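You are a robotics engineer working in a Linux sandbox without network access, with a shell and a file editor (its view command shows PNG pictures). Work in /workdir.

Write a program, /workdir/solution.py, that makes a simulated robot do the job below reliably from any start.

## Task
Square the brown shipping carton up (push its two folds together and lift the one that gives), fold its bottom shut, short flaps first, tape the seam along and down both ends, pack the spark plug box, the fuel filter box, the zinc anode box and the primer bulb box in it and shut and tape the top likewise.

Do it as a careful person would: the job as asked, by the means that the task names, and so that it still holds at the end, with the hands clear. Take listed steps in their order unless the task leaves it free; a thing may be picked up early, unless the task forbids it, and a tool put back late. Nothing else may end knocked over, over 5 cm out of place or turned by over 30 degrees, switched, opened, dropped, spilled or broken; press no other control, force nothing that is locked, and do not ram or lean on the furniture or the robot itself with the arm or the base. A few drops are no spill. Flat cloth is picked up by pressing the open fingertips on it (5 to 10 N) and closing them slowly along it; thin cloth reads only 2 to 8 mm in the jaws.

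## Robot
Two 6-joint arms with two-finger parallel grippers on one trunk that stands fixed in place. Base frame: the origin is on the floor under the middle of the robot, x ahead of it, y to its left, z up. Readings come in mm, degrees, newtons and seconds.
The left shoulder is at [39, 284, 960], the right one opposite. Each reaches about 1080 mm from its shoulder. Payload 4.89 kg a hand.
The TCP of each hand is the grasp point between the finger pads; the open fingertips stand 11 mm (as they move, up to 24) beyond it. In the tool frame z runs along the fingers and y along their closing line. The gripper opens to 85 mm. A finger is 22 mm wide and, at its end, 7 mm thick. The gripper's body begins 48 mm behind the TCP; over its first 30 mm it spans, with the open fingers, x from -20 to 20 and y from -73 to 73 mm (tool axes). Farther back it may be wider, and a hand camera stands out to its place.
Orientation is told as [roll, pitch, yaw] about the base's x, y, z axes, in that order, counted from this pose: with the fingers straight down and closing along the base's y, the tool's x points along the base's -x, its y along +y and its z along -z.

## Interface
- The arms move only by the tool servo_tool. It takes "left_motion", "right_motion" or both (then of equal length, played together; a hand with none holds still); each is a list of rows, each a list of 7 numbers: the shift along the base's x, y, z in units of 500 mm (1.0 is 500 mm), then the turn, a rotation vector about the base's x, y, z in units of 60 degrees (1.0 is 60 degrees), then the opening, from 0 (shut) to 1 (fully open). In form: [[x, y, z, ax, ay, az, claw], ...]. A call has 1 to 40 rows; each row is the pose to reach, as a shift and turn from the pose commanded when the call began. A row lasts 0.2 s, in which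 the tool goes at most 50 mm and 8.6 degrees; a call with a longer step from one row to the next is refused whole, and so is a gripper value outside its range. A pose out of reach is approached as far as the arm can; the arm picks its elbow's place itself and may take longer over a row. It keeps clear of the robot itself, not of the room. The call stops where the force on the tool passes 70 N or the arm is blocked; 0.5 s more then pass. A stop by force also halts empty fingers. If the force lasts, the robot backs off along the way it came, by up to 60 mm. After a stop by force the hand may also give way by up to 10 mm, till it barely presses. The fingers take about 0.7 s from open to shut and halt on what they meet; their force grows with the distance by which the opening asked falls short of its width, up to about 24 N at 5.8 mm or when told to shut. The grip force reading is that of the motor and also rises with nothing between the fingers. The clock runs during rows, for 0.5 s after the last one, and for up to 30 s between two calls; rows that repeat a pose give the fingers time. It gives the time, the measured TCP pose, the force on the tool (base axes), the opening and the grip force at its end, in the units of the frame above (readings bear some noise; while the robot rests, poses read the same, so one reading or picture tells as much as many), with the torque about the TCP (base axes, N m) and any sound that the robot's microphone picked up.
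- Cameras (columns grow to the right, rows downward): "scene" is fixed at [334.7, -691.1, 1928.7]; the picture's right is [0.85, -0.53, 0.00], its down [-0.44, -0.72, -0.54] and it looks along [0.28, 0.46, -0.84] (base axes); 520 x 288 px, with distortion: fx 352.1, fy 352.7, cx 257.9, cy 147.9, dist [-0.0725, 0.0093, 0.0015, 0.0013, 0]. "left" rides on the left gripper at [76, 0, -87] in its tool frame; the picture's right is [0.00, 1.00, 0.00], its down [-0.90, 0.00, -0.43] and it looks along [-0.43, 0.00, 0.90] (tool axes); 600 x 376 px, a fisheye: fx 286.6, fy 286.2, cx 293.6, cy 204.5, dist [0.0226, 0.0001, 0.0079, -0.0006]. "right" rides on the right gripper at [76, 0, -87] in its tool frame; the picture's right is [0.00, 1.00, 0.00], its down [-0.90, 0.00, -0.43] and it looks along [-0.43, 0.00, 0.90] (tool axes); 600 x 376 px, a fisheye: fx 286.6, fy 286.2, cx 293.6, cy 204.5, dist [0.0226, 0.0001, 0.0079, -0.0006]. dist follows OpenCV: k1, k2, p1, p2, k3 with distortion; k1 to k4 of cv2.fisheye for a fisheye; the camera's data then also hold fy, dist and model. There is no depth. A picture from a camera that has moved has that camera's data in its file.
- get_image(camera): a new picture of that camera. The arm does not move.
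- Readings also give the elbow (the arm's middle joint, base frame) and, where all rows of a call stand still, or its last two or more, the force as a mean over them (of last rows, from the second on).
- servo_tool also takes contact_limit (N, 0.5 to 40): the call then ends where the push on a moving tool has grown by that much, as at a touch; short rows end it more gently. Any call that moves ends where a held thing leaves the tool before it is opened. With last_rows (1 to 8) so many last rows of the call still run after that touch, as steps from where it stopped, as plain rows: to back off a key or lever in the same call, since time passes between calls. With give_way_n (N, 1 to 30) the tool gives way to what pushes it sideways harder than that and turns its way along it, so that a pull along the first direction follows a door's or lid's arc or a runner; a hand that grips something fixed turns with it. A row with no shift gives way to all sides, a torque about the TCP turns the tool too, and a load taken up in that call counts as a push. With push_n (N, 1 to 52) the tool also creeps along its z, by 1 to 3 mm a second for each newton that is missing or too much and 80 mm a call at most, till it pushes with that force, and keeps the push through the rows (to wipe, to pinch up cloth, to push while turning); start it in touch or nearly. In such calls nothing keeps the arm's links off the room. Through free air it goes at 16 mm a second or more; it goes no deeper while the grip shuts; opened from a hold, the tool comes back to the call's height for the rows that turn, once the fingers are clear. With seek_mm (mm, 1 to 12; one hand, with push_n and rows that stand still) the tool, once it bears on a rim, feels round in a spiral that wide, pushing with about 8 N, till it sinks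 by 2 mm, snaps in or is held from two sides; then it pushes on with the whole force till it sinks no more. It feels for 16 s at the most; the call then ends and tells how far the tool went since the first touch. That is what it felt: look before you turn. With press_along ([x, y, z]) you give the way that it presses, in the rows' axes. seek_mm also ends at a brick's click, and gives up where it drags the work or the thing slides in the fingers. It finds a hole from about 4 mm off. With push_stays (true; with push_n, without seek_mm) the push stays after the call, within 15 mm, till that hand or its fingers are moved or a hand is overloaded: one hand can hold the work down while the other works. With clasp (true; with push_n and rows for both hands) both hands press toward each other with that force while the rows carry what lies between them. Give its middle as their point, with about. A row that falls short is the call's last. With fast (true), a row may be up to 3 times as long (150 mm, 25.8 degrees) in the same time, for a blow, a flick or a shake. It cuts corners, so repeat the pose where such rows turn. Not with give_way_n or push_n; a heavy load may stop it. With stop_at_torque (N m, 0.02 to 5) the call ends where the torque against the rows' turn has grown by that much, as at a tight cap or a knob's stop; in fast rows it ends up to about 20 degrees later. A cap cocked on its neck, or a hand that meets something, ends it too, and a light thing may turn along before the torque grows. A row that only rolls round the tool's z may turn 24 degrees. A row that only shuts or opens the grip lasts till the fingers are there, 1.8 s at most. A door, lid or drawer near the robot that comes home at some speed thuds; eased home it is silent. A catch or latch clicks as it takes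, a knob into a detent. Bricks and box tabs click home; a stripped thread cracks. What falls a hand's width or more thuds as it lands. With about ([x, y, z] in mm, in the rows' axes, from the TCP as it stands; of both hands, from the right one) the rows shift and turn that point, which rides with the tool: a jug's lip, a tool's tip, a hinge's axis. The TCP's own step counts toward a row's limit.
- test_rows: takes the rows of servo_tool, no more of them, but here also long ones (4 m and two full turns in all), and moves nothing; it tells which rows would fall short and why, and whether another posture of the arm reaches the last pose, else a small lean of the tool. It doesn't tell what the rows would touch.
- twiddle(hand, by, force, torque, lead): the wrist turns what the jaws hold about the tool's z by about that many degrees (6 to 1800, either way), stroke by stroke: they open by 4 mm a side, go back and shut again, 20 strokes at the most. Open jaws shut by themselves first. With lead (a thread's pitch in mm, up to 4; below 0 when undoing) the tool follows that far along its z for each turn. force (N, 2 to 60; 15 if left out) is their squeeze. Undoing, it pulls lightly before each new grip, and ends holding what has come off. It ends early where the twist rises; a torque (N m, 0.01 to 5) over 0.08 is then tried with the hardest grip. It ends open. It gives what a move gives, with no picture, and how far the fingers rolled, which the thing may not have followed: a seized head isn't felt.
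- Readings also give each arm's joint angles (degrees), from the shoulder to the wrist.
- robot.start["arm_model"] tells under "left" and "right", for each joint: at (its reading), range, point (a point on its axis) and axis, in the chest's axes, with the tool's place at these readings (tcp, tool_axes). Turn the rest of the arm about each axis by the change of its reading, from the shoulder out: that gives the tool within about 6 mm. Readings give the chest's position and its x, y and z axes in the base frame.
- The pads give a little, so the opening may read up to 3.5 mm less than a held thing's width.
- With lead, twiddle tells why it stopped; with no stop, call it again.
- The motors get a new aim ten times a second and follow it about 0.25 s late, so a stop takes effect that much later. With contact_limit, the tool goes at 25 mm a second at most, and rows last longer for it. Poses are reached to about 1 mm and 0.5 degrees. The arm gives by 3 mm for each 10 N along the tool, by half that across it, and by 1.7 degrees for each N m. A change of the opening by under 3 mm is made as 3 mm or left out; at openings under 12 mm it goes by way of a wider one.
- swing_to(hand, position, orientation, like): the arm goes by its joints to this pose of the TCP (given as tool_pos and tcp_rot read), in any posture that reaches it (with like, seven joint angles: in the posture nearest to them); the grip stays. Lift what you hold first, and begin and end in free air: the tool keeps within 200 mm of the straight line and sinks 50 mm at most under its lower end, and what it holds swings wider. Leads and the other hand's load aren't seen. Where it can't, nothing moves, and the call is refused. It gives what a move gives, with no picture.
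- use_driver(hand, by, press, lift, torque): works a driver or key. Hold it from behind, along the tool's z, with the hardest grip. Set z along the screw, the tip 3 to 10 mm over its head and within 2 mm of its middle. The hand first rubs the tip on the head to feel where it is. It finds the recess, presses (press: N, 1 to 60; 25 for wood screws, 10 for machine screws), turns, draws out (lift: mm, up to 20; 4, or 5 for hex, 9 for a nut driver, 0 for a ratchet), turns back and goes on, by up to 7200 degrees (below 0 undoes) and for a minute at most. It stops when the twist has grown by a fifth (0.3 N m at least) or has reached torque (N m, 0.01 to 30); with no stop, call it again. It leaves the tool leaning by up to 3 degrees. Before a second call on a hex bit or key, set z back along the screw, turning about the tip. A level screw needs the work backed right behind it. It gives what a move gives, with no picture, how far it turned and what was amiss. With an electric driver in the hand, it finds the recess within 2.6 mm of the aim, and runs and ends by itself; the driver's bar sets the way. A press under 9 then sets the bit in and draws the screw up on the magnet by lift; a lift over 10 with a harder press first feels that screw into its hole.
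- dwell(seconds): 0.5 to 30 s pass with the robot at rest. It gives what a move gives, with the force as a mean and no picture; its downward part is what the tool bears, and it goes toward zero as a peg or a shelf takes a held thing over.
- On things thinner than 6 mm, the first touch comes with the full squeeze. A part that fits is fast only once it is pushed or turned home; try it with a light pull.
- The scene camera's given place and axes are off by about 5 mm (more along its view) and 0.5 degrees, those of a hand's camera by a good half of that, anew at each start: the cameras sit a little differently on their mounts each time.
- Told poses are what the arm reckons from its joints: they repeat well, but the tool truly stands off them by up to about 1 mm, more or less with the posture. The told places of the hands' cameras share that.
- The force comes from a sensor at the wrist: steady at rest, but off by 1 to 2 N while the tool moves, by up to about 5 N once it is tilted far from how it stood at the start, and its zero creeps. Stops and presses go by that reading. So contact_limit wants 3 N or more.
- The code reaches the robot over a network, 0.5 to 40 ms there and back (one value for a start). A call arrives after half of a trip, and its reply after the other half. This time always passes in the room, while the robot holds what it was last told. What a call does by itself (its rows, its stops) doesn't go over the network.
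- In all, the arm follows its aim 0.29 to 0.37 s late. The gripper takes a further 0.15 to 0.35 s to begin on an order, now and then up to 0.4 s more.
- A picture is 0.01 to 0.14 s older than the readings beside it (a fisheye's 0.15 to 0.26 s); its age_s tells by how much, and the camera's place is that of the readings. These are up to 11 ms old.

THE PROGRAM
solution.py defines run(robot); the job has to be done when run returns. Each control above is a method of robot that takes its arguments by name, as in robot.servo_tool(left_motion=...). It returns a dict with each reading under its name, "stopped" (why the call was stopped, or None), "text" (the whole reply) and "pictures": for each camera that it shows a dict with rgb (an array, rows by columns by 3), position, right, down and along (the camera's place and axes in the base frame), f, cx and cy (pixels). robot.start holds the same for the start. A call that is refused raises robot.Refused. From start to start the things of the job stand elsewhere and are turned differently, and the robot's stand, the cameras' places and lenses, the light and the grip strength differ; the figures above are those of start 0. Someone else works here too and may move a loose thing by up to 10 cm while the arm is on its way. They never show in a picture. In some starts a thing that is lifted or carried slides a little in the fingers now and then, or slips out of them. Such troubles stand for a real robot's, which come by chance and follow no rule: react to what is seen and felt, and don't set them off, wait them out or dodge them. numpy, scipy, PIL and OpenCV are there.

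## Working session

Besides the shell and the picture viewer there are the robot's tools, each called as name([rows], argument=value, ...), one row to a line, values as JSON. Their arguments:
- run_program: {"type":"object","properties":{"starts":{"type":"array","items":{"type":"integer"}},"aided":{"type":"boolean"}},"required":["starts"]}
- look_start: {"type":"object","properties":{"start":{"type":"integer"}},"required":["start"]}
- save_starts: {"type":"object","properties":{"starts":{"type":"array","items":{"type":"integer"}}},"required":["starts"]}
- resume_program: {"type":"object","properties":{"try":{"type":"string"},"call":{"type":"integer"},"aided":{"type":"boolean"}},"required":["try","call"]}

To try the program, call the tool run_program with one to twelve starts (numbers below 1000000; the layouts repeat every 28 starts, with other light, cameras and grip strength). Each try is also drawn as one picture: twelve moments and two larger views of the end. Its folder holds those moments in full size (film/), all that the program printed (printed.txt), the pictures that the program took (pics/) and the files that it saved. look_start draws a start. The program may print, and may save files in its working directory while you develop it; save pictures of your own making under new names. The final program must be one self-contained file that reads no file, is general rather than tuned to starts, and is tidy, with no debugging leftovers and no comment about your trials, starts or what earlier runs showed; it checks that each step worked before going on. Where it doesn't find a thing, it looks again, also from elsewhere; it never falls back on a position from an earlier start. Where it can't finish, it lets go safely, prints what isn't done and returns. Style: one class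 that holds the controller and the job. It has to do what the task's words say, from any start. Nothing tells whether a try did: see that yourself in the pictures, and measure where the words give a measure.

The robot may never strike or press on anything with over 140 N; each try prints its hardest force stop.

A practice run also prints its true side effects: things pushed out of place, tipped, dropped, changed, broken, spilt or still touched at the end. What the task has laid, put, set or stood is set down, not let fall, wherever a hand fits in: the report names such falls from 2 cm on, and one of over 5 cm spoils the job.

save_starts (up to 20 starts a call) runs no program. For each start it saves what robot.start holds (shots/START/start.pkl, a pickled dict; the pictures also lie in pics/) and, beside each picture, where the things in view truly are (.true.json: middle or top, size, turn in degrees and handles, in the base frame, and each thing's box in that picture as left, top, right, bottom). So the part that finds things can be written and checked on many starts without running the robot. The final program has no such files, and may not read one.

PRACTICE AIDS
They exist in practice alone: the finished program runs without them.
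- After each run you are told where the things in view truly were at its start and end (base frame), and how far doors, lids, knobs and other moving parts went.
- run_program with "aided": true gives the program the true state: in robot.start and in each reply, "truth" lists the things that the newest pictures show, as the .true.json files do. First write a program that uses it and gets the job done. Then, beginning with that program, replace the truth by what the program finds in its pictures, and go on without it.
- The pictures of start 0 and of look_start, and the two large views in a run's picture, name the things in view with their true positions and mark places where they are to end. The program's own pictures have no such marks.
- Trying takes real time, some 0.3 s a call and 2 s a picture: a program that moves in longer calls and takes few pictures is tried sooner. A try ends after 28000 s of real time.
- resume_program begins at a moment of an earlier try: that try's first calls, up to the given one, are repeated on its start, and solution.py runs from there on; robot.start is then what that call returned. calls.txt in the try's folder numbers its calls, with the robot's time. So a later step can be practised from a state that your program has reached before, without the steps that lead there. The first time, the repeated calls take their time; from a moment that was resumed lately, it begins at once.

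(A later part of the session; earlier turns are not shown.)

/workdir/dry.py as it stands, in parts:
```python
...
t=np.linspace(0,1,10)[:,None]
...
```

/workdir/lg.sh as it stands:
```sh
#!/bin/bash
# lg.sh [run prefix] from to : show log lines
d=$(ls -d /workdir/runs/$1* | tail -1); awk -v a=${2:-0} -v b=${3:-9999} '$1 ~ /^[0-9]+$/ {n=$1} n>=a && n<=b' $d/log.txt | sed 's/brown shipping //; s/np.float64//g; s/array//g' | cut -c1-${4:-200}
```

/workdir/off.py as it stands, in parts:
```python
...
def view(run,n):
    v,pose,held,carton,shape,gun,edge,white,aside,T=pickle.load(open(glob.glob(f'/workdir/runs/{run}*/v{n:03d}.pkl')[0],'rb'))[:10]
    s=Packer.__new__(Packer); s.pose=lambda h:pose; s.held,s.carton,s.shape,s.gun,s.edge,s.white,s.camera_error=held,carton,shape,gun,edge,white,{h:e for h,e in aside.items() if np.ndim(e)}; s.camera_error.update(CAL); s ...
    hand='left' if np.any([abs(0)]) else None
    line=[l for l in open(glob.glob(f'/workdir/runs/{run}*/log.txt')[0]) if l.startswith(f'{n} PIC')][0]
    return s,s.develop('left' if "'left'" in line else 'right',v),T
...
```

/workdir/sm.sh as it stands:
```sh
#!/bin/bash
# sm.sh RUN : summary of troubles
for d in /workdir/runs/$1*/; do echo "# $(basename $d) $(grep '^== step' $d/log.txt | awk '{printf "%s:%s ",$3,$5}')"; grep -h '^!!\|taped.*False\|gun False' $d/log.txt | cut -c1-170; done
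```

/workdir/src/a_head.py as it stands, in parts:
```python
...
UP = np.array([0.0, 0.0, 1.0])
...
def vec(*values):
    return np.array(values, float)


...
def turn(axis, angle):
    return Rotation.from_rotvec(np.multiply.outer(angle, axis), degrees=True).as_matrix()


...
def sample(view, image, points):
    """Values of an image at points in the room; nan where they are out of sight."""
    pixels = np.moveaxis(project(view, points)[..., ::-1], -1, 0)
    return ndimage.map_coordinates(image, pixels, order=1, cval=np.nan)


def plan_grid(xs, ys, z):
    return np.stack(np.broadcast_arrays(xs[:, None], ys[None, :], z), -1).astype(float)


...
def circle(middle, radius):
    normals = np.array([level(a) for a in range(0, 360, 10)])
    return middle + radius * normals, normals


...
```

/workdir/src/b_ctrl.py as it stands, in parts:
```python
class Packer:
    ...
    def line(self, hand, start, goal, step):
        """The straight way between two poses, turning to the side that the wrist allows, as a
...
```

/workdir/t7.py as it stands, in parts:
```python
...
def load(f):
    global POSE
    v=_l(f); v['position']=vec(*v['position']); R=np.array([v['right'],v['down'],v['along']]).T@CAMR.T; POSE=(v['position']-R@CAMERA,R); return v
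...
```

```bash
cd /workdir; sed -n 331,610p src/d_job.py
```

```text
        return self.right_fingers(-20, inward - 86, z)

    def on_near_flap(self, angle):
        inward, z = on_flap(angle, np.interp(angle, (30, 80), (61, 48)), 3.5)
        return self.left_fingers(60, 50.4 - inward, z + 6.3, opening=0.58)

    def fold_short_flaps(self):
        """Pushes both in at once, and leaves the open right hand lying across their ends."""
        left, right = self.left_fingers, self.right_fingers
        self.travel(left=left(135, 0, 110), right=right(-82.5, 0, 110))
        if self.move(left=left(135, 0, 45), right=right(-82.5, 0, 45), limit=5):
            raise RuntimeError("the fingers don't get down beside the short flaps")
        angles = range(-5, 95, 6)
        self.move(left=[left(110 - d, 0, z - 3.5) for d, z in (on_flap(a, 44, 10.5) for a in angles)],
                  right=[right(d - 67.5, 0, z - 3.5)
                         for d, z in (on_flap(min(a, 88), 46, 3.5) for a in angles)])
        self.move(right=right(0, 0, 3), step=8)
        self.move(right=right(0, 0, -8), step=4, rest=1)

    def fold_far_flap(self):
        """Bends it over the short flaps with pinched fingers, as a push would shift the carton,
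        and hands it over to the right hand."""
        along, across, _ = np.eye(3)

        def pinch(angle, opening=0, back=0, sink=0):
            flap = -leaning(across, angle)
            axes = tool(-flap * cos(48) - along * sin(48), along)
            point = vec(90, -75, HINGE - sink) + 58 * flap - axes @ (0, 0, back)
            return (*outside(self.carton, (point - 1.7 * np.cross(flap, along), axes)), opening)

        self.move(left=[self.left_fingers(90, 0, 110), pinch(0, 0.5, 75)])
        self.move(left=pinch(0, 0.5), step=20)
        self.grip("left", 0)
        if not 1.5 < self.width("left") < 7:
            raise RuntimeError("the long flap is not between the fingers")
        self.shape = BOTTOM_UP if self.shape == STANDING else SHUT
        self.move(left=[pinch(a, sink=3) for a in (0, 0, 4, 8, 12, *range(15, 46, 5))])
        self.move(right=self.right_fingers(0, 5, 75))
        self.move(left=[pinch(a, sink=2) for a in (50, 55, 60)])
        self.move(right=shifted(self.on_far_flap(60), 45 * UP))
        self.move(right=self.on_far_flap(60), step=15)
        self.move(left=[pinch(60, 0.3)] * 2 + [pinch(60, 0.3, 70)])

    def fold_shut(self):
        """Folds the short flaps, then the long ones, and leaves the left hand holding both.
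        Flaps that were folded before have stayed half shut and only need pressing down."""
        self.locate_carton()
        self.travel(right=self.right_fingers(-82.5, 0, 110))
        free = self.force("right")
        if self.shape in (STANDING, UPRIGHT):
            self.fold_short_flaps()
            self.fold_far_flap()
        else:
            self.travel(left=self.left_fingers(160, 0, 110, opening=0.58))
            self.move(right=[shifted(self.on_far_flap(20), 65 * UP),
                             *[self.on_far_flap(a) for a in range(20, 61, 5)]])
        self.move(right=[self.on_far_flap(a) for a in range(65, 91, 5)], rest=1)
        self.press(17, {"right": free})
        self.move(left=[self.left_fingers(160, 0, 80, opening=0.58),
                        shifted(self.on_near_flap(-10), 85 * self.carton[1][:, 0])])
        free = self.force("left")
        self.move(left=[self.on_near_flap(a) for a in range(-10, 86, 5)])
        self.move(left=self.left_fingers(60, 2, 5, opening=0.58), step=3, rest=1)
        self.move(right=self.right_fingers(-20, -38, 40))
        self.press(13, {"left": free})
        self.move(right=self.viewpoint(*self.carton[0][:2] + (-170, -100)), rest=1)
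        self.carton = self.find_carton(self.look("right")) or self.carton

    # Taping

    def gun_grasp(self, place, opening):
        axes = tool(vec(1, 0, -1), vec(1, 0, 1))
        return (*outside(place, (GUN_GRIP, axes)), opening)

    def gun_aloft(self, azimuth):
        """A pose in free air on the right, where the gun can be swung round."""
        return vec(600, -500, 1090), tool(-UP, level(azimuth)), 0

    def pick_gun(self):
        for _ in range(4):
            over = shifted(self.gun_grasp(self.gun, 0.6), 130 * UP)
            if self.missed("right", over) < 15:
                break
            self.travel(right=over)
            view, last = self.look("right"), self.gun
            if self.find_gun(view) is None:
                self.search("right", "tape gun", self.find_gun, last[0])
        self.move(right=shifted(self.gun_grasp(self.gun, 0.6), 50 * UP))
        if self.move(right=self.gun_grasp(self.gun, 0.6), limit=6):
            raise RuntimeError("the fingers don't get down beside the gun's handle")
        self.grip("right", 0)
        if abs(self.width("right") - HANDLE_SIZE[1]) > 4:
            raise RuntimeError("the gun's handle is not between the fingers")
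        self.held["right"] = within(self.gun_grasp(self.gun, 0), self.gun)
        self.nudge("right", 80 * UP, step=15)
        self.move(right=[shifted(self.aim["right"], 150 * UP),
                         self.gun_aloft(heading(self.gun[1][:, 0]))])

    def check_gun(self):
        """Follows how the gun has turned between the pads, if the left camera sees its roller."""
        view, pose = self.look("left"), self.pose("right")
        held_at = outside(outside(pose, self.held["right"]), (GUN_GRIP, np.eye(3)))
        held_at, found = align(view, roller_model(view), held_at, 25, free=(4,))
        if found > 0.5:
            self.held["right"] = within(pose, outside(held_at, (-GUN_GRIP, np.eye(3))))
        return found > 0.5

    def put_gun_back(self):
        roller = outside(outside(self.aim["right"], self.held["right"]), (ROLLER, np.eye(3)))[0]
        self.move(right=[shifted(self.aim["right"], UP * max(950 - roller[2], 0)),
                         self.gun_aloft(ASKEW + 100),
                         self.gun_aloft(heading(self.gun[1][:, 0]))])
        pose = self.holding("right", self.gun)
        self.move(right=shifted(pose, 230 * UP), step=30)
        self.move(right=shifted(pose, 60 * UP), step=30)
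        self.set_down("right", 80, 0.6)
        self.nudge("right", 130 * UP)

    def gun_at(self, u, z, slant):
        """The pose with the gun's roller over the seam, z above the lid, the gun slanting back."""
        along = vec(1, 0, 0)
        axes = tool(vec(0, 1, 0), leaning(-along, slant))
        return self.holding("right", outside(self.carton, (vec(u, 0, z + LID) - axes @ ROLLER, axes)))

    def hold_aside(self):
        """Moves the left hand off the seam and holds the carton down beside it."""
        pose = self.at_carton(tool(leaning(level(-42), 40), vec(0, -1, 0)), 0, 35, -58, 15)
        lifted = shifted(self.aim["left"], 25 * UP)
        self.move(left=[lifted, shifted(lifted, self.carton[1] @ (30, -50, 30)),
                        shifted(pose, 40 * UP), pose], rest=1)
        free = self.force("left")
        self.nudge("left", -9 * UP, step=4, rest=1)
        self.press(14, {"left": free})

    def roll(self, *spots):
        """Runs the roller through spots (u, z, facing, slant), where facing is the angle of the
        card's normal from upright. The hand aims as far into the card as it will give."""
        poses = []
        for u, z, facing, slant in spots:
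            normal = vec(sin(facing), cos(facing))
            lever = (turn(UP, slant) @ (196, 32, 0))[:2]
            give = (0.3 * np.eye(2) + 4.7e-5 * np.outer(lever, lever)) @ normal
            poses.append(self.gun_at(*vec(u, z) + self.path_error - ROLLING_FORCE * give, slant))
        self.move(right=poses, rest=2)
        return normal, give @ normal

    def roll_on(self, *spots):
        """Rolls, and then corrects the path until the roller bears on the card as it should."""
        for _ in range(10):
            normal, give = self.roll(*spots)
            zero = [np.interp(spots[-1][3], SLANTS, part) for part in np.transpose(self.unloaded)]
            excess = ((self.force("right") - zero) @ self.carton[1])[::2] @ normal - ROLLING_FORCE
            self.path_error += 0.8 * give * normal * np.clip(excess, -4, 8)
            if -1 < excess < 2:
                return
            spots = spots[-1:]
        raise RuntimeError("the roller doesn't bear on the carton")

    def round_corner(self, side, facings, slant, beyond):
        """Goes round a corner and on to a spot beyond it with some room, so that the roller
        can't catch on the edge."""
        self.path_error += 6 * vec(sin(facings[-1]), cos(facings[-1]))
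        spots = [(side * 108.5 + 17 * sin(a), 17 * cos(a) - 5, a, slant) for a in facings]
        self.roll_on(*spots, (*beyond, facings[-1], slant))

    def tape(self):
        """Rolls the tape up the right end, along the seam and down the left end, and cuts it.
        The roller stays on the upper half of the walls, off the tape of the other seam."""
        last, first = SLANTS[0], SLANTS[-1]
        aloft = self.gun_aloft(ASKEW + 100)
        self.move(right=aloft)
        self.unloaded, self.path_error = [], np.zeros(2)
        for slant in SLANTS:
            self.move(right=(aloft[0], *self.gun_at(0, 0, slant)[1:]), rest=3)
            self.unloaded.append(self.force("right"))
        self.move(right=[shifted(self.gun_at(-160, 0, first), self.carton[1] @ (0, 100, 0)),
                         self.gun_at(-145, 15, first)], rest=2)
        if not self.check_gun():
            raise RuntimeError("the gun is not as it should be in the hand")
        self.move(right=self.gun_at(-145, -45, first))
        self.roll_on(*[(u, -45, -90, first) for u in (-145, -140, -135, -130, -125.5)])
        self.roll_on(*[(-125.5, z, -90, first) for z in range(-40, -11, 4)])
        self.round_corner(-1, range(-90, 1, 15), first, (-98, 12))
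        self.heard = []
        for spots in (range(-95, -64, 5), range(-60, -29, 5), range(-25, 11, 5)):
            self.check_gun()
            self.roll_on(*[(u, 12, 0, first * (10 - u) / 105) for u in spots])
        if "rip" not in self.heard:
            raise RuntimeError("no tape comes off the roll")
        self.hold_aside()
        for spots in (range(15, 41, 5), range(45, 71, 5), range(75, 101, 5)):
            self.roll_on(*[(u, 12, 0, last * (u - 10) / 90) for u in spots])
        self.round_corner(1, range(0, 91, 15), last, (125.5, -22))
        self.roll_on(*[(125.5, z, 90, last) for z in range(-26, -51, -4)])
        self.heard = []
        for slant in range(-55, -29, 5):
            self.roll((125.5, -50, 90, slant))
            if "snap" in self.heard:
                break
        self.move(right=self.gun_at(145, -52, slant), step=5)
        self.move(right=[self.gun_at(150, 40, -40), self.gun_at(0, 80, 0)], step=20)
        self.move(right=aloft)
        self.move(left=[shifted(self.aim["left"], 60 * UP), self.parked("left")])

    def check_tape(self):
        poses = {}
        for hand, side in HANDS.items():
            outward = side * self.carton[1][:, 0]
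            axes = tool(leaning(level(180), 10), outward)
            poses[hand] = self.carton[0] + 220 * outward + 260 * UP - axes @ CAMERA, axes, 1
        self.travel(**poses)
        if not all(self.is_taped(self.look(hand), side) for hand, side in HANDS.items()):
            raise RuntimeError("the tape doesn't run all the way")

    def seal(self):
        self.fold_shut()
        self.pick_gun()
        self.tape()
        self.put_gun_back()
        self.check_tape()

    # The job

    def let_go(self, hand):
        """Sets down what the hand holds, and takes it out of the way."""
        if hand not in self.held:
            self.grip(hand, max(self.aim[hand][2], 0.2))
        self.nudge(hand, -25 * self.aim[hand][1][:, 2], step=10, rest=3)
        if self.width(hand) < 10:
            self.held.pop(hand, None)
        if hand in self.held and hand == "right":
            self.put_gun_back()
        elif hand in self.held:
            place = self.free_spot(self.in_hand)
            self.travel(left=shifted(self.holding(hand, place), 140 * UP))
            self.put_box(self.in_hand, place)
        self.travel(**{hand: self.parked(hand)})

    def steps(self):
        return [("find the things", self.survey),
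                ("make room for the carton", self.clear_table),
                ("square the carton up", self.square_up),
                ("stand the carton bottom up", lambda: self.carry(SQUARE, STANDING)),
                ("turn the carton for taping", lambda: self.carry(ASKEW, STANDING)),
                ("shut and tape the bottom", self.seal),
                ("turn the carton back", lambda: self.carry(SQUARE, BOTTOM_UP)),
                ("lay the carton on its side", lambda: self.carry(SQUARE, ON_ITS_SIDE)),
                ("stand the carton upright", lambda: self.carry(SQUARE, UPRIGHT)),
                *[(f"pack the {name}", lambda name=name: self.pack(name)) for name in BOXES],
                ("turn the packed carton", lambda: self.carry(ASKEW, UPRIGHT)),
                ("shut and tape the top", self.seal),
                ("clear the hands", lambda: self.travel(**{h: self.parked(h) for h in HANDS}))]

    def attempt(self, name, step):
        try:
            step()
        except (RuntimeError, self.robot.Refused) as trouble:
            print(f"Could not {name}: {trouble}")
            return False
        return True

    def work(self):
        steps = self.steps()
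        for done, (name, step) in enumerate(steps):
            for _ in range(3):
                if self.attempt(name, step):
                    break
                for hand in ("right", "left"):
                    self.attempt(f"free the {hand} hand", lambda h=hand: self.let_go(h))
            else:
                print("Not done:", ", ".join(name for name, _ in steps[done:]))
                return
```

```bash
cd /workdir; ./sm.sh 042; ls runs/042_start21 runs/042_start21/film; grep -n '^!!' runs/042_start21/log.txt; cat runs/042_start21/printed.txt
```

```text
# 042_start13 0:0 1:3 2:59 3:91 4:99 5:107 6:193 7:203 8:211 9:219 10:232 11:247 12:262 13:277 14:287 15:373 99:374 
# 042_start2 0:0 1:3 2:27 3:58 4:66 5:74 6:160 7:170 8:178 9:186 10:199 11:214 12:237 13:252 14:262 15:348 99:349 
# 042_start21 0:0 1:3 2:79 3:111 4:119 5:127 
!! call 41 make room for the carton RuntimeError('there is nothing firm under the fingers')
!! call 160 shut and tape the bottom RuntimeError('stopped in row 5 (right hand): the held thing left the tool; the commanded pose is now the measured one')
!! call 193 shut and tape the bottom RuntimeError('the tape gun is not to be seen')
!! call 215 shut and tape the bottom TypeError("'NoneType' object is not subscriptable")
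# 042_start23 0:0 1:3 2:39 3:81 4:89 5:97 6:185 7:195 8:203 9:211 10:238 11:253 12:268 13:283 14:293 15:380 99:381 
!! call 218 pack the spark plug box RuntimeError('stopped in row 4 (left hand): the held thing left the tool; the commanded pose is now the measured one')
# 042_start4 0:0 1:3 2:57 3:89 4:97 5:105 6:194 7:204 8:212 9:220 10:233 11:248 12:263 13:278 14:288 15:375 99:376 
# 042_start9 0:0 1:3 2:79 3:110 4:118 5:126 6:214 7:224 8:232 9:240 10:253 11:268 12:283 13:298 14:308 15:394 99:395 
runs/042_start21:
calls.txt
film
film.png
log.txt
pics
printed.txt
solution.py
state00.pkl
state01.pkl
state02.pkl
state03.pkl
state04.pkl
state05.pkl
v002.pkl
v003.pkl
v005.pkl
v015.pkl
v017.pkl
v027.pkl
v049.pkl
v058.pkl
v067.pkl
v069.pkl
v079.pkl
v082.pkl
v095.pkl
v111.pkl
v119.pkl
v127.pkl
v153.pkl
v155.pkl
v167.pkl
v181.pkl
v183.pkl
v185.pkl
v187.pkl
v189.pkl
v191.pkl
v193.pkl
v201.pkl
v215.pkl

runs/042_start21/film:
00_0s.png
01_28s.png
02_53s.png
03_79s.png
04_105s.png
05_138s.png
06_165s.png
07_211s.png
08_272s.png
09_339s.png
10_398s.png
11_473s.png
61:!! call 41 make room for the carton RuntimeError('there is nothing firm under the fingers')
216:!! call 160 shut and tape the bottom RuntimeError('stopped in row 5 (right hand): the held thing left the tool; the commanded pose is now the measured one')
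253:!! call 193 shut and tape the bottom RuntimeError('the tape gun is not to be seen')
279:!! call 215 shut and tape the bottom TypeError("'NoneType' object is not subscriptable")
Could not make room for the carton: there is nothing firm under the fingers
Could not shut and tape the bottom: stopped in row 5 (right hand): the held thing left the tool; the commanded pose is now the measured one
Could not shut and tape the bottom: the tape gun is not to be seen
FAILED TypeError("'NoneType' object is not subscriptable") call 215
calls 215 t 472.7 699,-162,866 -45.0 90 W89 B90,90,90,90 T0,-0,0,1
```

```bash
cd /workdir; ./lg.sh 042_start21 150 200 190
```

```text
150 t347 seal:1138>fold_shut:986 L 709,-67,943 F 0.1,0.2,8.9 g47 R 801,-104,967 F 0.3,0.1,-0.5 g85 | 701,-169,866 -44.0 90 W88 B90,90,90,90 T0,-0,1,-0  
151 t348 fold_shut:987>press:417 L 708,-67,942 F 0.5,0.7,11.4 g47 R 800,-104,968 F -0.2,0.4,-0.2 g85 | 701,-169,866 -44.0 90 W88 B90,90,90,90 T0,-0,1,-0  
152 t351 seal:1138>fold_shut:988 L 708,-67,942 F 0.2,0.2,11.9 g47 R 677,-217,1184 F 0.4,0.6,-0.5 g85 | 701,-169,866 -44.0 90 W88 B90,90,90,90 T0,-0,2,-0  
153 PIC ['right'] seal:1138>fold_shut:989
   carton (([ 755.2, -114.7,  865.5]), (135.5)) expected [ 760.2 -117.   865.5] 701,-169,866 -44.0 90 W88 B90,90,90,90 T0,-0,2,-0
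154 t357 pick_gun:1006>travel:423 L 709,-67,942 F 0.3,-0.6,11.8 g47 R 917,-523,898 F 1.8,2.0,-0.6 g51 | 701,-169,866 -44.0 90 W88 B90,90,90,90 T0,-0,1,-0  
155 PIC ['right'] seal:1139>pick_gun:1007
156 t358 seal:1139>pick_gun:1010 L 709,-67,942 F 0.3,-0.8,12.0 g47 R 923,-520,819 F 1.1,2.3,-0.8 g51 | 701,-169,866 -44.0 90 W88 B90,90,90,90 T0,-0,1,-0  
157 t361 seal:1139>pick_gun:1011 L 709,-67,942 F -0.1,0.0,12.3 g47 R 923,-519,769 F 1.3,2.2,-0.8 g51 | 701,-169,866 -44.0 90 W88 B90,90,90,90 T0,-0,1,-0  
158 t363 pick_gun:1013>grip:401 L 709,-67,942 F 0.4,-0.3,12.0 g47 R 923,-519,769 F 1.9,1.6,-0.8 g22 | 701,-169,866 -44.0 90 W88 B90,90,90,90 T0,-0,1,-0  
159 t365 seal:1139>pick_gun:1017 L 709,-67,942 F -0.1,0.1,12.4 g47 R 922,-519,848 F 0.9,2.5,-5.7 g22 | 701,-169,866 -44.0 90 W88 B90,90,90,90 T0,-0,1,-0  
160 t367 seal:1139>pick_gun:1018 L 709,-67,946 F -0.1,-0.2,6.4 g46 R 919,-519,998 F 1.6,1.8,-1.2 g0 | 701,-169,866 -44.0 90 W88 B90,90,87,87 T0,-0,1,-0 heard: thud STOP stopped in row 5 (rig
!! call 160 shut and tape the bottom RuntimeError('stopped in row 5 (right hand): the held thing left the tool; the commanded pose is now the measured one')
161 t369 logged:1247>let_go:1150 L 709,-67,946 F 0.1,0.1,6.7 g46 R 904,-528,1016 F 1.2,1.3,-0.9 g0 | 701,-169,866 -44.0 90 W88 B90,90,87,86 T0,-0,1,-0  
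162 t374 let_go:1159>travel:423 L 709,-67,946 F 0.2,-0.1,7.0 g46 R 627,-400,1185 F 0.3,0.8,-0.7 g85 | 701,-169,866 -44.0 90 W88 B90,90,87,86 T0,-0,1,-0  
163 t375 let_go:1149>grip:401 L 709,-67,946 F 0.4,-0.2,7.1 g46 R 627,-400,1185 F 0.3,1.0,-0.6 g85 | 701,-169,866 -44.0 90 W88 B90,90,87,86 T0,-0,1,-0  
164 t377 logged:1247>let_go:1150 L 698,-57,964 F 0.8,-1.1,3.2 g50 R 628,-400,1184 F 0.6,0.8,-0.4 g85 | 692,-164,868 -45.0 88 W89 B89,90,68,66 T0,-0,0,2  
165 t381 let_go:1159>travel:423 L 627,400,1181 F 0.3,-1.1,0.6 g85 R 628,-400,1184 F 1.0,0.4,0.0 g85 | 702,-166,866 -45.0 90 W89 B88,90,52,52 T0,-0,0,2  
-- shut and tape the bottom
166 t383 locate_carton:850>travel:423 L 627,400,1181 F 0.1,-0.3,0.4 g85 R 673,-115,1184 F 0.4,0.4,-0.2 g85 | 702,-166,866 -45.0 90 W89 B88,90,52,52 T0,-0,0,2  
167 PIC ['right'] locate_carton:852>search:589
   carton (([ 757.3, -113.6,  865.5]), (134.5)) expected [ 755.2 -114.7  865.5] 702,-166,866 -45.0 90 W89 B88,88,52,52 T0,-0,0,2
168 t386 fold_shut:970>travel:423 L 627,400,1181 F 0.0,-0.9,0.4 g85 R 815,-172,1038 F -0.4,0.0,0.9 g85 | 702,-166,866 -45.0 90 W89 B88,88,52,52 T0,-0,0,2  
169 t389 fold_shut:976>travel:423 L 638,8,1044 F 0.6,-0.1,0.4 g49 R 815,-173,1038 F 0.2,-0.1,0.6 g85 | 702,-166,866 -45.0 90 W89 B88,88,52,52 T0,-0,0,2  
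170 t392 seal:1138>fold_shut:977 L 638,8,1044 F 0.0,-0.4,0.1 g49 R 805,-96,956 F 0.5,0.8,2.5 g85 | 701,-167,866 -46.0 90 W89 B88,88,52,58 T0,-0,1,1  
171 t395 seal:1138>fold_shut:979 L 638,8,1044 F -0.2,-0.2,0.4 g49 R 799,-102,932 F 1.0,1.1,3.6 g85 | 701,-167,866 -46.0 90 W89 B89,90,52,86 T0,-0,1,1  
172 t396 fold_shut:980>press:417 L 637,8,1044 F -0.4,-0.1,0.3 g49 R 799,-101,929 F -0.1,0.5,8.6 g86 | 701,-167,866 -46.0 90 W89 B90,90,52,90 T0,-0,1,1  
173 t397 fold_shut:980>press:417 L 637,8,1044 F -0.1,-0.2,0.3 g49 R 799,-101,929 F -0.6,0.3,13.8 g86 | 701,-166,866 -46.0 90 W89 B90,90,52,90 T0,-0,1,1  
174 t398 fold_shut:980>press:417 L 637,8,1044 F -0.5,-0.4,0.2 g49 R 799,-101,929 F -0.8,0.3,17.3 g86 | 701,-166,866 -46.0 90 W89 B90,90,52,90 T0,-0,0,1  
175 t399 seal:1138>fold_shut:981 L 602,-48,1000 F 1.0,-0.2,0.3 g49 R 799,-101,929 F 0.1,1.7,17.2 g86 | 702,-166,866 -46.0 90 W89 B90,90,52,90 T0,-0,0,2  
176 t404 seal:1138>fold_shut:984 L 705,-64,950 F 0.5,0.3,4.8 g50 R 799,-101,929 F 0.3,1.0,17.0 g86 | 702,-166,866 -46.0 90 W89 B90,90,81,90 T0,-0,0,2  
177 t406 seal:1138>fold_shut:985 L 706,-64,942 F -1.0,0.7,7.9 g50 R 799,-101,929 F 0.9,1.1,16.9 g86 | 702,-166,866 -46.0 90 W89 B90,90,90,90 T0,-0,0,2  
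178 t406 seal:1138>fold_shut:986 L 706,-64,942 F -0.9,1.0,8.5 g50 R 798,-102,967 F 0.2,0.3,-0.3 g85 | 701,-166,866 -46.0 90 W89 B90,90,90,90 T0,-0,0,1  
179 t408 fold_shut:987>press:417 L 706,-64,942 F -0.3,-0.5,11.6 g50 R 798,-102,967 F -0.1,-0.1,-0.1 g85 | 701,-166,866 -46.0 90 W89 B90,90,90,90 T0,-0,0,1  
180 t410 seal:1138>fold_shut:988 L 706,-64,942 F -0.4,-0.1,11.6 g50 R 674,-214,1185 F 0.7,0.7,-0.5 g85 | 702,-166,866 -46.0 90 W89 B90,90,90,90 T0,-0,0,1  
181 PIC ['right'] seal:1138>fold_shut:989
   carton (([ 755.7, -113.6,  865.5]), (134.8)) expected [ 757.3 -113.6  865.5] 702,-166,866 -46.0 90 W89 B90,90,90,90 T0,-0,0,1
182 t415 pick_gun:1006>travel:423 L 706,-64,942 F -0.1,-0.7,10.9 g50 R 923,-520,899 F 1.3,2.1,-0.3 g51 | 702,-166,866 -46.0 90 W89 B90,90,90,90 T0,-0,0,1  
183 PIC ['right'] seal:1139>pick_gun:1007
184 t421 search:588>travel:423 L 706,-64,942 F -0.3,-0.3,11.2 g50 R 845,-476,1185 F 0.7,0.4,-0.7 g85 | 702,-166,866 -46.0 90 W89 B90,90,90,90 T0,-0,0,1  
185 PIC ['right'] pick_gun:1009>search:589
186 t423 search:588>travel:423 L 706,-64,942 F -0.4,0.0,11.3 g50 R 844,-361,1185 F 0.4,0.1,0.2 g85 | 702,-166,866 -46.0 90 W89 B90,90,90,90 T0,-0,0,1  
187 PIC ['right'] pick_gun:1009>search:589
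188 t426 search:588>travel:423 L 706,-64,942 F 0.1,-0.2,11.4 g50 R 829,-575,1185 F 0.7,0.3,-0.7 g85 | 702,-166,866 -46.0 90 W89 B90,90,90,90 T0,-0,0,1  
189 PIC ['right'] pick_gun:1009>search:589
190 t428 search:588>travel:423 L 706,-64,942 F 0.0,-0.7,11.1 g50 R 780,-480,1185 F 0.7,0.1,-0.1 g85 | 702,-166,866 -46.0 90 W89 B90,90,90,90 T0,-0,0,1  
191 PIC ['right'] pick_gun:1009>search:589
192 t430 search:588>travel:423 L 706,-64,942 F 0.1,-0.4,11.5 g50 R 846,-466,1185 F 0.5,-0.6,0.9 g85 | 702,-166,866 -46.0 90 W89 B90,90,90,90 T0,-0,0,1  
193 PIC ['right'] pick_gun:1009>search:589
!! call 193 shut and tape the bottom RuntimeError('the tape gun is not to be seen')
194 t431 let_go:1149>grip:401 L 706,-64,942 F 0.0,-0.3,11.5 g50 R 846,-466,1185 F 0.5,-0.6,0.7 g85 | 702,-166,866 -46.0 90 W89 B90,90,90,90 T0,-0,0,1  
195 t433 logged:1247>let_go:1150 L 706,-64,942 F -0.2,-0.2,11.5 g50 R 841,-466,1209 F 0.5,1.2,-0.2 g85 | 702,-166,866 -46.0 90 W89 B90,90,90,90 T0,-0,0,1  
196 t435 let_go:1159>travel:423 L 706,-64,942 F -0.3,-0.5,11.5 g50 R 627,-400,1184 F 0.5,0.6,-0.7 g85 | 702,-166,866 -46.0 90 W89 B90,90,90,90 T0,-0,0,1  
197 t437 let_go:1149>grip:401 L 706,-64,942 F -0.2,-0.2,11.5 g50 R 627,-400,1184 F 0.3,0.3,-0.6 g85 | 702,-166,866 -46.0 90 W89 B90,90,90,90 T0,-0,0,1  
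198 t438 logged:1247>let_go:1150 L 696,-54,958 F 0.8,-1.5,3.4 g50 R 627,-400,1184 F 0.5,0.5,-0.6 g85 | 694,-160,868 -46.0 88 W89 B89,89,71,73 T0,-0,-0,3  
199 t442 let_go:1159>travel:423 L 628,400,1184 F -0.4,-0.3,0.0 g85 R 628,-400,1184 F 0.6,0.2,0.2 g85 | 699,-162,866 -45.0 90 W89 B88,88,52,52 T0,-0,-0,3  
-- shut and tape the bottom
200 t446 locate_carton:850>travel:423 L 628,400,1184 F -0.4,-0.4,0.1 g85 R 672,-114,1185 F 0.3,-0.1,-0.8 g85 | 699,-162,866 -45.0 90 W89 B88,88,52,52 T0,-0,-0,1  
```

View /workdir/runs/042_start21/film.png

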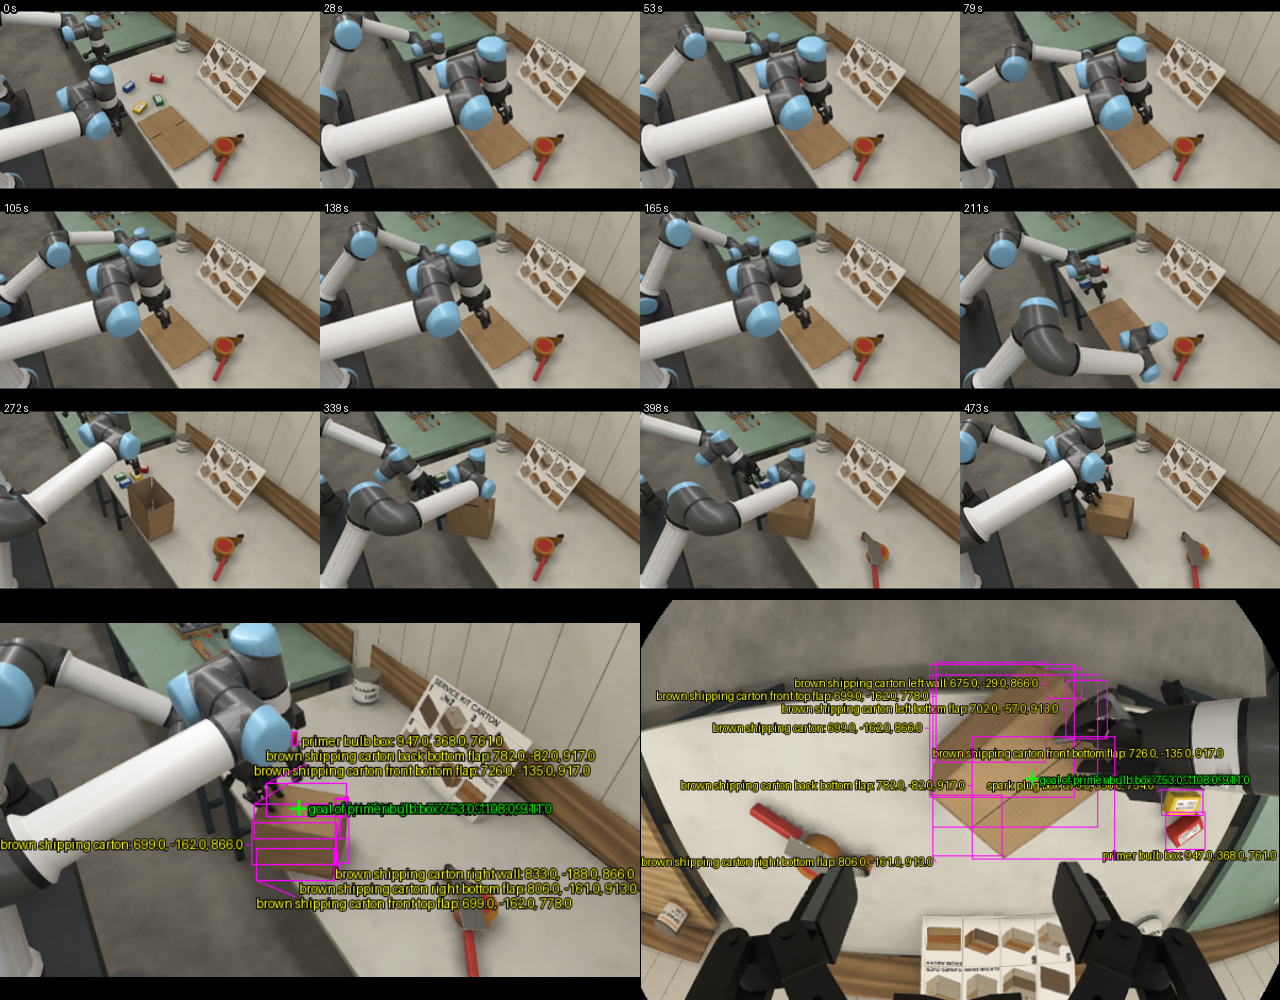

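```bash
cd /workdir; cat off.py; python3 - <<'E'
import pickle,cv2,numpy as np
ims=[]
for n in (155,183,185,191):
    d=pickle.load(open(f'runs/042_start21/v{n}.pkl','rb')); print(n,d[-1]['red tape gun']); ims.append(d[0]['rgb'][...,::-1])
cv2.imwrite('o.png',np.vstack([np.hstack(ims[:2]),np.hstack(ims[2:])]))
E
./lg.sh 042_start23 212 224 170; ./lg.sh 042_start21 27 45 150 | grep -v '^    '
```

```text
"""offline helper: from off import *; s,v,T=view('032',80)"""
import glob,pickle,numpy as np
exec(''.join(open(f).read() for f in sorted(glob.glob('/workdir/src/*.py'))))
np.set_printoptions(precision=1,suppress=True,linewidth=200)
CAL={}
def view(run,n):
    v,pose,held,carton,shape,gun,edge,white,aside,T=pickle.load(open(glob.glob(f'/workdir/runs/{run}*/v{n:03d}.pkl')[0],'rb'))[:10]
    s=Packer.__new__(Packer); s.pose=lambda h:pose; s.held,s.carton,s.shape,s.gun,s.edge,s.white,s.camera_error=held,carton,shape,gun,edge,white,{h:e for h,e in aside.items() if np.ndim(e)}; s.camera_error.update(CAL); s.bias=np.zeros(3)
    hand='left' if np.any([abs(0)]) else None
    line=[l for l in open(glob.glob(f'/workdir/runs/{run}*/log.txt')[0]) if l.startswith(f'{n} PIC')][0]
    return s,s.develop('left' if "'left'" in line else 'right',v),T
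def draw(v,model,place,k=2,img=None):
    im=cv2.resize((v['rgb'] if img is None else np.dstack([img*255]*3).astype(np.uint8))[:,:,::-1],None,fx=k,fy=k,interpolation=cv2.INTER_CUBIC)
    for m,p,n in model((v['position']-place[0])@place[1]):
        for q in project(v,place[0]+p@place[1].T): cv2.circle(im,(int((q[0]+.5)*k),int((q[1]+.5)*k)),1,(0,255,0),-1)
    return im
155 {'name': 'red tape gun', 'centre': [964.0, -481.0, 769.0], 'size': [307.0, 125.0, 58.0], 'yaw': 28.0, 'tilt': 0, 'foot_top_z': [740.0, 798.0], 'handles': [[890.0, -540.0, 769.0]]}
183 {'name': 'red tape gun', 'centre': [999.0, -545.0, 767.0], 'size': [307.0, 125.0, 58.0], 'yaw': 54.0, 'tilt': 176, 'foot_top_z': [727.0, 808.0], 'handles': [[930.0, -611.0, 761.0]]}
185 {'name': 'red tape gun', 'centre': [999.0, -545.0, 767.0], 'size': [307.0, 125.0, 58.0], 'yaw': 54.0, 'tilt': 176, 'foot_top_z': [727.0, 808.0], 'handles': [[930.0, -611.0, 761.0]]}
191 {'name': 'red tape gun', 'centre': [999.0, -545.0, 767.0], 'size': [307.0, 125.0, 58.0], 'yaw': 54.0, 'tilt': 176, 'foot_top_z': [727.0, 808.0], 'handles': [[930.0, -611.0, 761.0]]}
212 t515 pack:749>travel:423 L 627,400,1185 F -0.4,1.3,-0.2 g85 R 627,-400,1184 F -0.7,0.7,-0.7 g85 | 803,-115,792 -89.0 90 W89 B90,90,90,90 T2,2,1,0  
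213 t519 pick_box:710>travel:423 L 634,372,880 F 0.8,0.2,-0.3 g66 R 627,-400,1184 F 0.1,0.0,-1.0 g85 | 803,-115,792 -89.0 90 W89 B90,90,90,90 T2,2,1,0  
214 PIC ['left'] pack:751>pick_box:711
    spark plug box (([634.9, 360.7, 754. ]), (89.9), (92.0, 50.0, 28.0)) [635.0, 360.0, 754.0] 90.0
215 t520 pack:751>pick_box:717 L 634,372,814 F 0.4,0.3,-0.1 g66 R 627,-400,1184 F 0.1,0.1,-1.7 g85 | 803,-115,792 -89.0 90 W89 B90,90,90,90 T2,2,1,0  
216 t524 pack:751>pick_box:718 L 635,372,767 F 0.3,0.5,0.2 g66 R 627,-400,1184 F 0.4,0.2,-1.8 g85 | 803,-115,792 -89.0 90 W89 B90,90,90,90 T2,2,1,0  
217 t525 pick_box:723>grip:401 L 635,372,767 F 0.3,0.4,0.3 g50 R 627,-400,1184 F 0.4,0.2,-1.8 g85 | 803,-115,792 -89.0 90 W89 B90,90,90,90 T2,2,1,0  
218 t527 pack:751>pick_box:730 L 634,372,830 F -0.2,-0.2,-0.3 g32 R 627,-400,1184 F 0.3,0.4,-1.6 g85 | 803,-115,792 -89.0 90 W89 B90,90,90,90 T2,2,1,0  STOP stopped in ro
!! call 218 pack the spark plug box RuntimeError('stopped in row 4 (left hand): the held thing left the tool; the commanded pose is now the measured one')
219 t528 let_go:1149>grip:401 L 634,372,830 F -0.1,-0.4,-0.4 g0 R 627,-400,1184 F 0.4,0.4,-1.5 g85 | 803,-115,792 -89.0 90 W89 B90,90,90,90 T2,2,1,0  
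220 t530 logged:1247>let_go:1150 L 634,372,830 F -0.3,-0.4,-0.6 g0 R 623,-400,1209 F 0.0,0.3,-1.4 g85 | 803,-115,792 -89.0 90 W89 B90,90,90,90 T2,2,1,0  
221 t531 let_go:1159>travel:423 L 634,372,830 F -0.1,-0.4,-0.4 g0 R 628,-400,1184 F -0.5,-0.3,-1.0 g85 | 803,-115,792 -89.0 90 W89 B90,90,90,90 T2,2,1,0  
222 t533 logged:1247>let_go:1150 L 634,372,855 F 0.5,0.7,-0.2 g0 R 628,-400,1185 F -0.4,0.3,-0.5 g85 | 803,-115,792 -89.0 90 W89 B90,90,90,90 T2,2,1,0  
223 t538 let_go:1159>travel:423 L 628,400,1185 F 0.1,0.5,-0.5 g85 R 628,-400,1184 F 0.0,1.0,-0.6 g85 | 803,-115,792 -89.0 90 W89 B90,90,90,90 T2,2,1,0  
-- pack the spark plug box
224 t540 locate_carton:850>travel:423 L 628,400,1185 F 0.2,0.8,-0.6 g85 R 643,-117,1185 F 0.0,-0.1,-1.0 g85 | 803,-115,792 -89.0 90 W89 B90,90,90,90 T2,2,1,0  
27 PIC ['left'] find_boxes:645>search:589
28 t68 drag:673>travel:423 L 882,35,854 F 0.5,-0.3,0.2 g0 R 697,-420,1184 F 0.7,-0.2,0.9 g85 | 818,-153,742 -87.0 0 W2 B0,-,0,0 T0,-,0,0  
29 t71 pick_box:705>drag:675 L 883,35,798 F 0.2,-0.2,0.7 g0 R 697,-420,1184 F 0.6,0.1,0.6 g85 | 818,-153,742 -87.0 0 W2 B0,-,0,0 T0,-,0,0  
30 t72 drag:677>press:417 L 883,35,796 F 0.3,0.0,0.8 g0 R 697,-420,1184 F 0.6,0.0,0.9 g85 | 818,-153,742 -87.0 0 W2 B0,-,0,0 T0,-,0,0  
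31 t73 drag:677>press:417 L 883,35,795 F 0.3,-0.2,0.3 g0 R 697,-420,1184 F 0.4,-0.1,0.7 g85 | 818,-153,742 -87.0 0 W2 B0,-,0,0 T0,-,0,0  
32 t74 drag:677>press:417 L 883,35,793 F 0.5,0.0,0.6 g0 R 697,-420,1184 F 0.7,-0.1,0.7 g85 | 818,-153,742 -87.0 0 W2 B0,-,0,0 T0,-,0,0  
33 t76 drag:677>press:417 L 883,35,791 F 0.1,-0.3,0.3 g0 R 697,-420,1184 F 0.8,-0.1,0.6 g85 | 818,-153,742 -87.0 0 W2 B0,-,0,0 T0,-,0,0  
34 t76 drag:677>press:417 L 883,35,789 F -0.4,-0.3,0.9 g0 R 697,-420,1184 F 0.7,-0.2,0.7 g85 | 818,-153,742 -87.0 0 W2 B0,-,0,0 T0,-,0,0  
35 t78 drag:677>press:417 L 883,35,787 F 0.4,-0.3,0.9 g0 R 697,-420,1184 F 0.7,-0.1,0.8 g85 | 818,-153,742 -87.0 0 W2 B0,-,0,0 T0,-,0,0  
36 t79 drag:677>press:417 L 883,35,786 F 0.1,0.0,0.8 g0 R 697,-420,1184 F 0.7,0.1,0.6 g85 | 818,-153,742 -87.0 0 W2 B0,-,0,0 T0,-,0,0  
37 t80 drag:677>press:417 L 883,35,784 F 0.4,-0.2,0.6 g0 R 697,-420,1184 F 0.5,0.2,0.7 g85 | 818,-153,742 -87.0 0 W2 B0,-,0,0 T0,-,0,0  
38 t81 drag:677>press:417 L 883,35,782 F -0.2,-0.4,0.8 g0 R 697,-420,1184 F 0.5,0.0,0.8 g85 | 818,-153,742 -87.0 0 W2 B0,-,0,0 T0,-,0,0  
39 t82 drag:677>press:417 L 883,35,780 F -0.1,-0.5,0.8 g0 R 697,-420,1184 F 0.6,0.1,0.6 g85 | 818,-153,742 -87.0 0 W2 B0,-,0,0 T0,-,0,0  
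40 t83 drag:677>press:417 L 883,35,779 F 0.3,-0.3,0.5 g0 R 697,-420,1184 F 0.6,0.0,0.6 g85 | 818,-153,742 -87.0 0 W2 B0,-,0,0 T0,-,0,0  
41 t84 drag:677>press:417 L 883,35,776 F -0.1,-0.8,0.9 g0 R 697,-420,1184 F 0.7,0.0,0.6 g85 | 818,-153,742 -87.0 0 W2 B0,-,0,0 T0,-,0,0  
!! call 41 make room for the carton RuntimeError('there is nothing firm under the fingers')
42 t85 let_go:1149>grip:401 L 883,35,776 F 0.0,-0.8,0.9 g0 R 697,-420,1184 F 0.6,0.0,0.6 g85 | 818,-153,742 -87.0 0 W2 B0,-,0,0 T0,-,0,0  
43 t87 logged:1247>let_go:1150 L 883,35,776 F 0.0,-0.9,0.9 g0 R 694,-420,1210 F 1.0,1.1,-0.7 g85 | 818,-153,742 -87.0 0 W2 B0,-,0,0 T0,-,0,0  
44 t89 let_go:1159>travel:423 L 883,35,776 F 0.3,-0.7,0.7 g0 R 627,-400,1184 F 0.8,0.6,0.5 g85 | 818,-153,742 -87.0 0 W2 B0,-,0,0 T0,-,0,0  
45 t91 let_go:1149>grip:401 L 884,35,776 F 0.2,-0.5,0.6 g17 R 627,-400,1185 F 0.6,0.7,0.6 g85 | 818,-153,742 -87.0 0 W2 B0,-,0,0 T0,-,0,0  
```

View /workdir/o.png

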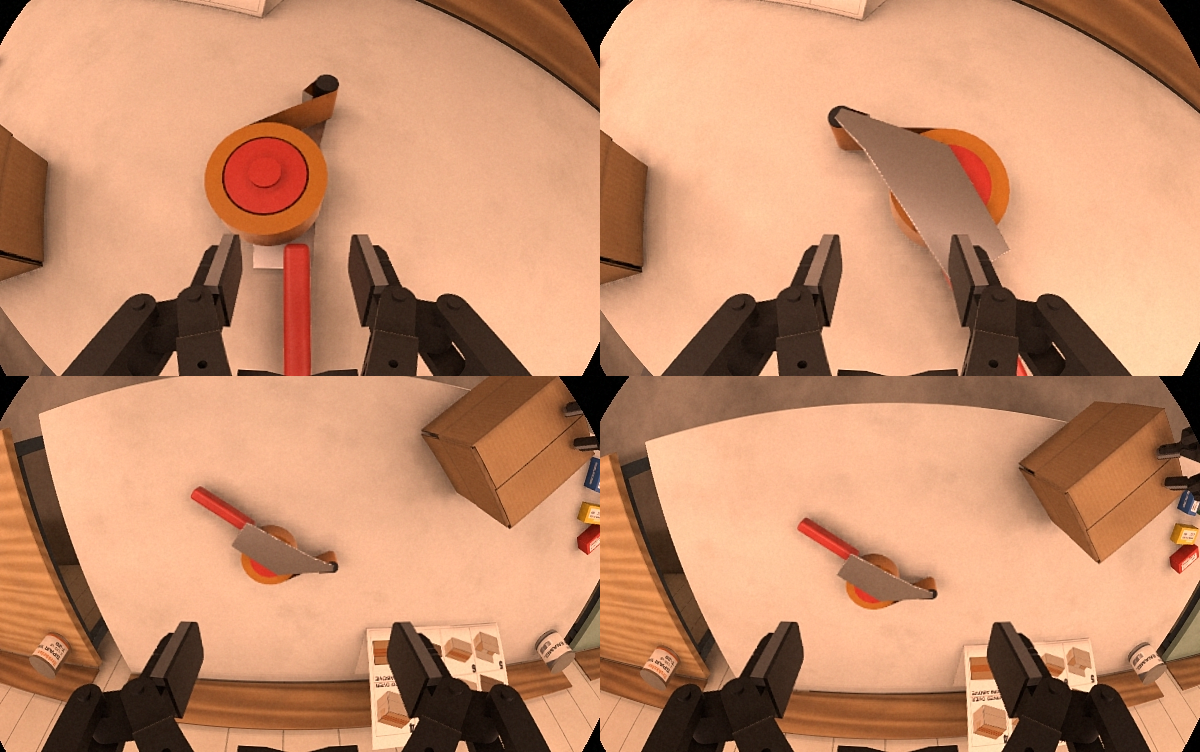

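```bash
cd /workdir; cat > t23.py <<'E'
from off import *
out=[]
for n in (183,185,187,189):
    s,v,T=view('042_start21',n); t=T['red tape gun']
    axes=turn(UP,t['yaw'])@turn(vec(0,1,0),-4)@np.diag([1,-1,-1]); mid=vec(*t['centre'])
    g=plan_grid(np.arange(-170,170,.6),np.arange(-85,85,.6),-23)
    im=np.dstack([sample(v,v['rgb'][...,c].astype(float),mid+g@axes.T).T for c in (2,1,0)])
    im=np.nan_to_num(im).astype(np.uint8).copy()
    px=lambda x,y:(int((x+170)/.6),int((y+85)/.6))
    for r in (36,53): cv2.circle(im,px(36,9),int(r/.6),(0,255,0),1)
    for x in range(-150,151,50): cv2.line(im,px(x,-85),px(x,-80),(255,0,0))
    for y in range(-50,51,25): cv2.line(im,px(-170,y),px(-165,y),(255,0,0))
    out.append(im)
cv2.imwrite('o.png',np.vstack([np.hstack(out[:2]),np.hstack(out[2:])]))
E
python3 t23.py; cat dry.py t13.py; cat t20.py
```

```text
"""kinematic dry run of the program's steps"""
import glob,pickle,numpy as np,collections,traceback,sys
src=''.join(open(f).read() for f in sorted(glob.glob('/workdir/src/*.py'))).replace('raise RuntimeError(','str(')
exec(compile(src,'prog','exec'))
np.set_printoptions(precision=1,suppress=True,linewidth=200)
V=vec
ST=pickle.load(open('/workdir/shots/20/start.pkl','rb'))
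def geom(h,p,Q):
    s=HANDS[h]; foot=V(60,420*s,960); z=Q[:,2]; w3=p-242*z; r=w3-foot
    n=level(heading(r)+90+s*np.degrees(np.arcsin(min(1,134/np.hypot(*r[:2]))))); f=np.cross(n,UP)
    c=np.cross(z,n); d=unit(c); w2=w3-100*d; a,b=(w2-foot)@f,(w2-foot)[2]; D=np.hypot(a,b)
    ang=np.arctan2(b,a)+np.arccos(np.clip((D*D+425**2-392**2)/(2*425*D),-1,1))
    m=s*n; el=foot+425*(f*np.cos(ang)+UP*np.sin(ang))-7*m; w1=w2+127*m; j2=foot-138*m; eu=el-131*m
    caps={'sh':(foot,j2-20*m,60),'up':(j2,eu,52),'el':(eu-20*m,el,58),'fo':(el,w1,40),'w1':(w1+10*m,w2,42),'w2':(w2-20*d,w3,42),'w3':(w3-20*z,p-90*z,42),
      'cam':(p+Q@(40,0,-95),p+Q@(76,0,-95),28),'fin':(p-60*z,p-10*z,20)}
    roll=heading(n@Q[:,1::-1])
    return caps,817-D,roll,np.degrees(np.arcsin(min(1,np.linalg.norm(c))))
t=np.linspace(0,1,10)[:,None]
def pts(c): return np.vstack([a+t*(b-a) for a,b,r in c.values()]),np.repeat([r for a,b,r in c.values()],10),np.repeat(list(c),10)
def clear(L,R):
    (a,ra,na),(b,rb,nb)=pts(L),pts(R); D=np.linalg.norm(a[:,None]-b[None],axis=2)-ra[:,None]-rb[None]
    i,j=np.unravel_index(D.argmin(),D.shape); return round(D[i,j]),str(na[i]),str(nb[j])
class Dry(Packer):
    def __init__(s):
        class R: start=ST
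        Packer.__init__(s,R); s.reset(); s.edge=600
    def reset(s): s.worst=(999,); s.slack={h:(999,) for h in HANDS}; s.wr=(0,); s.sing=(90,); s.minx=(999,)
    def pose(s,h): return s.aim[h][:2] if hasattr(s,'aim') else Packer.pose(s,h)
    def send(s,rows,limit):
        f=sys._getframe()
        while f.f_code.co_filename!='prog' or f.f_code.co_name in('move','nudge','send',"roll","roll_on","sweep",'travel','lower','grip'): 
            f=f.f_back
            if f is None: break
        where=f'{f.f_code.co_name[:5]}:{f.f_lineno}' if f else ''
        for k,row in enumerate(rows):
            s.aim.update(row)
            if k%2==0 or k==len(rows)-1:
                g={h:geom(h,*s.aim[h][:2]) for h in HANDS}
                for h in HANDS:
                    s.slack[h]=min(s.slack[h],(round(g[h][1]),where)); s.wr=max(s.wr,(round(abs(g[h][2])),h[0],where)); s.sing=min(s.sing,(round(g[h][3]),h[0],where))
                    s.minx=min(s.minx,(round(min(g[h][0][k][1][0] for k in('fo','w1','w2'))),h[0],where))
                s.worst=min(s.worst,(*clear(g['left'][0],g['right'][0]),where))
    def press(s,*a): pass
    def lower(s,depth,*hands,**k): s.move(**{h:shifted(s.aim[h],-depth/2*UP) for h in hands}); return True
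    def look(s,h): return None
    def find_carton(s,v): return s.carton
    def find_gun(s,v): return s.gun
    def find_flat_carton(s,v): return s.flat
    def find_box(s,v,n): return s.boxes[n]
    def check_gun(s): return 1
    def is_taped(s,v,k): return 1
    def roll_on(s,*a): s.roll(*a)
    def report(s):
        j=lambda x:' '.join(map(str,x))
        r=f"clr {j(s.worst):26s} L {j(s.slack['left']):15s} R {j(s.slack['right']):15s} roll {j(s.wr):17s} sing {j(s.sing):16s} minx {j(s.minx)}"; s.reset(); return r
from dry import *
import dry,sys
for a in sys.argv[1:]:
    edge,gy=map(float,a.split(',')); az=ASKEW
    s=Dry(); s.edge=edge; s.gun=(V(edge+230,gy,769),turn(UP,10)); s.choose_spots(); s.shape=LYING; s.carton=(s.flat_spot[0]+(0,50,73.5),turn(UP,91))
    s.boxes={n:((V(700,300,760),turn(UP,0)),BOXES[n][1]) for n in BOXES}
    def pick(n): s.held['left']=(V(-12,0,5),np.diag([1,-1,-1])); s.travel(left=(V(700,300,840),tool(-UP,level(180)),0)); return True
    s.pick_box=pick
    s.travel(left=s.parked('left'),right=s.parked('right')); s.reset(); print(a,s.spots)
    def sub(name):
        f=getattr(s,name)
        def g(): f(); print('     %-9s'%name[:9],s.report()[:112])
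        setattr(s,name,g)
    for n in ('fold_shut','pick_gun','tape','put_gun_back','check_tape'): sub(n)
    for k,(n,f) in enumerate(s.steps()):
        if k<3: continue
        f(); r=s.report()
        if k==14: s.fold_shut()
        if k in (4,6,9,10,15): print('  %2d %-9s'%(k,n[:9]),r[:112])
from off import *
import sys
ims=[]
for n in map(int,sys.argv[2:]):
    s,v,T=view(sys.argv[1],n); brown=tint(v,'brown')
    for spot in s.patches(v,brown,745,260):
        p,f=align_any_way(v,cuboid(brown,FLAT),spot,40,180); print(n,s.edge,spot,p[0],heading(p[1][:,0]),f)
    ims.append(np.vstack([draw(v,cuboid(brown,FLAT),p,1),draw(v,cuboid(brown,FLAT),p,1,brown)]))
cv2.imwrite('o.png',np.hstack(ims))
```

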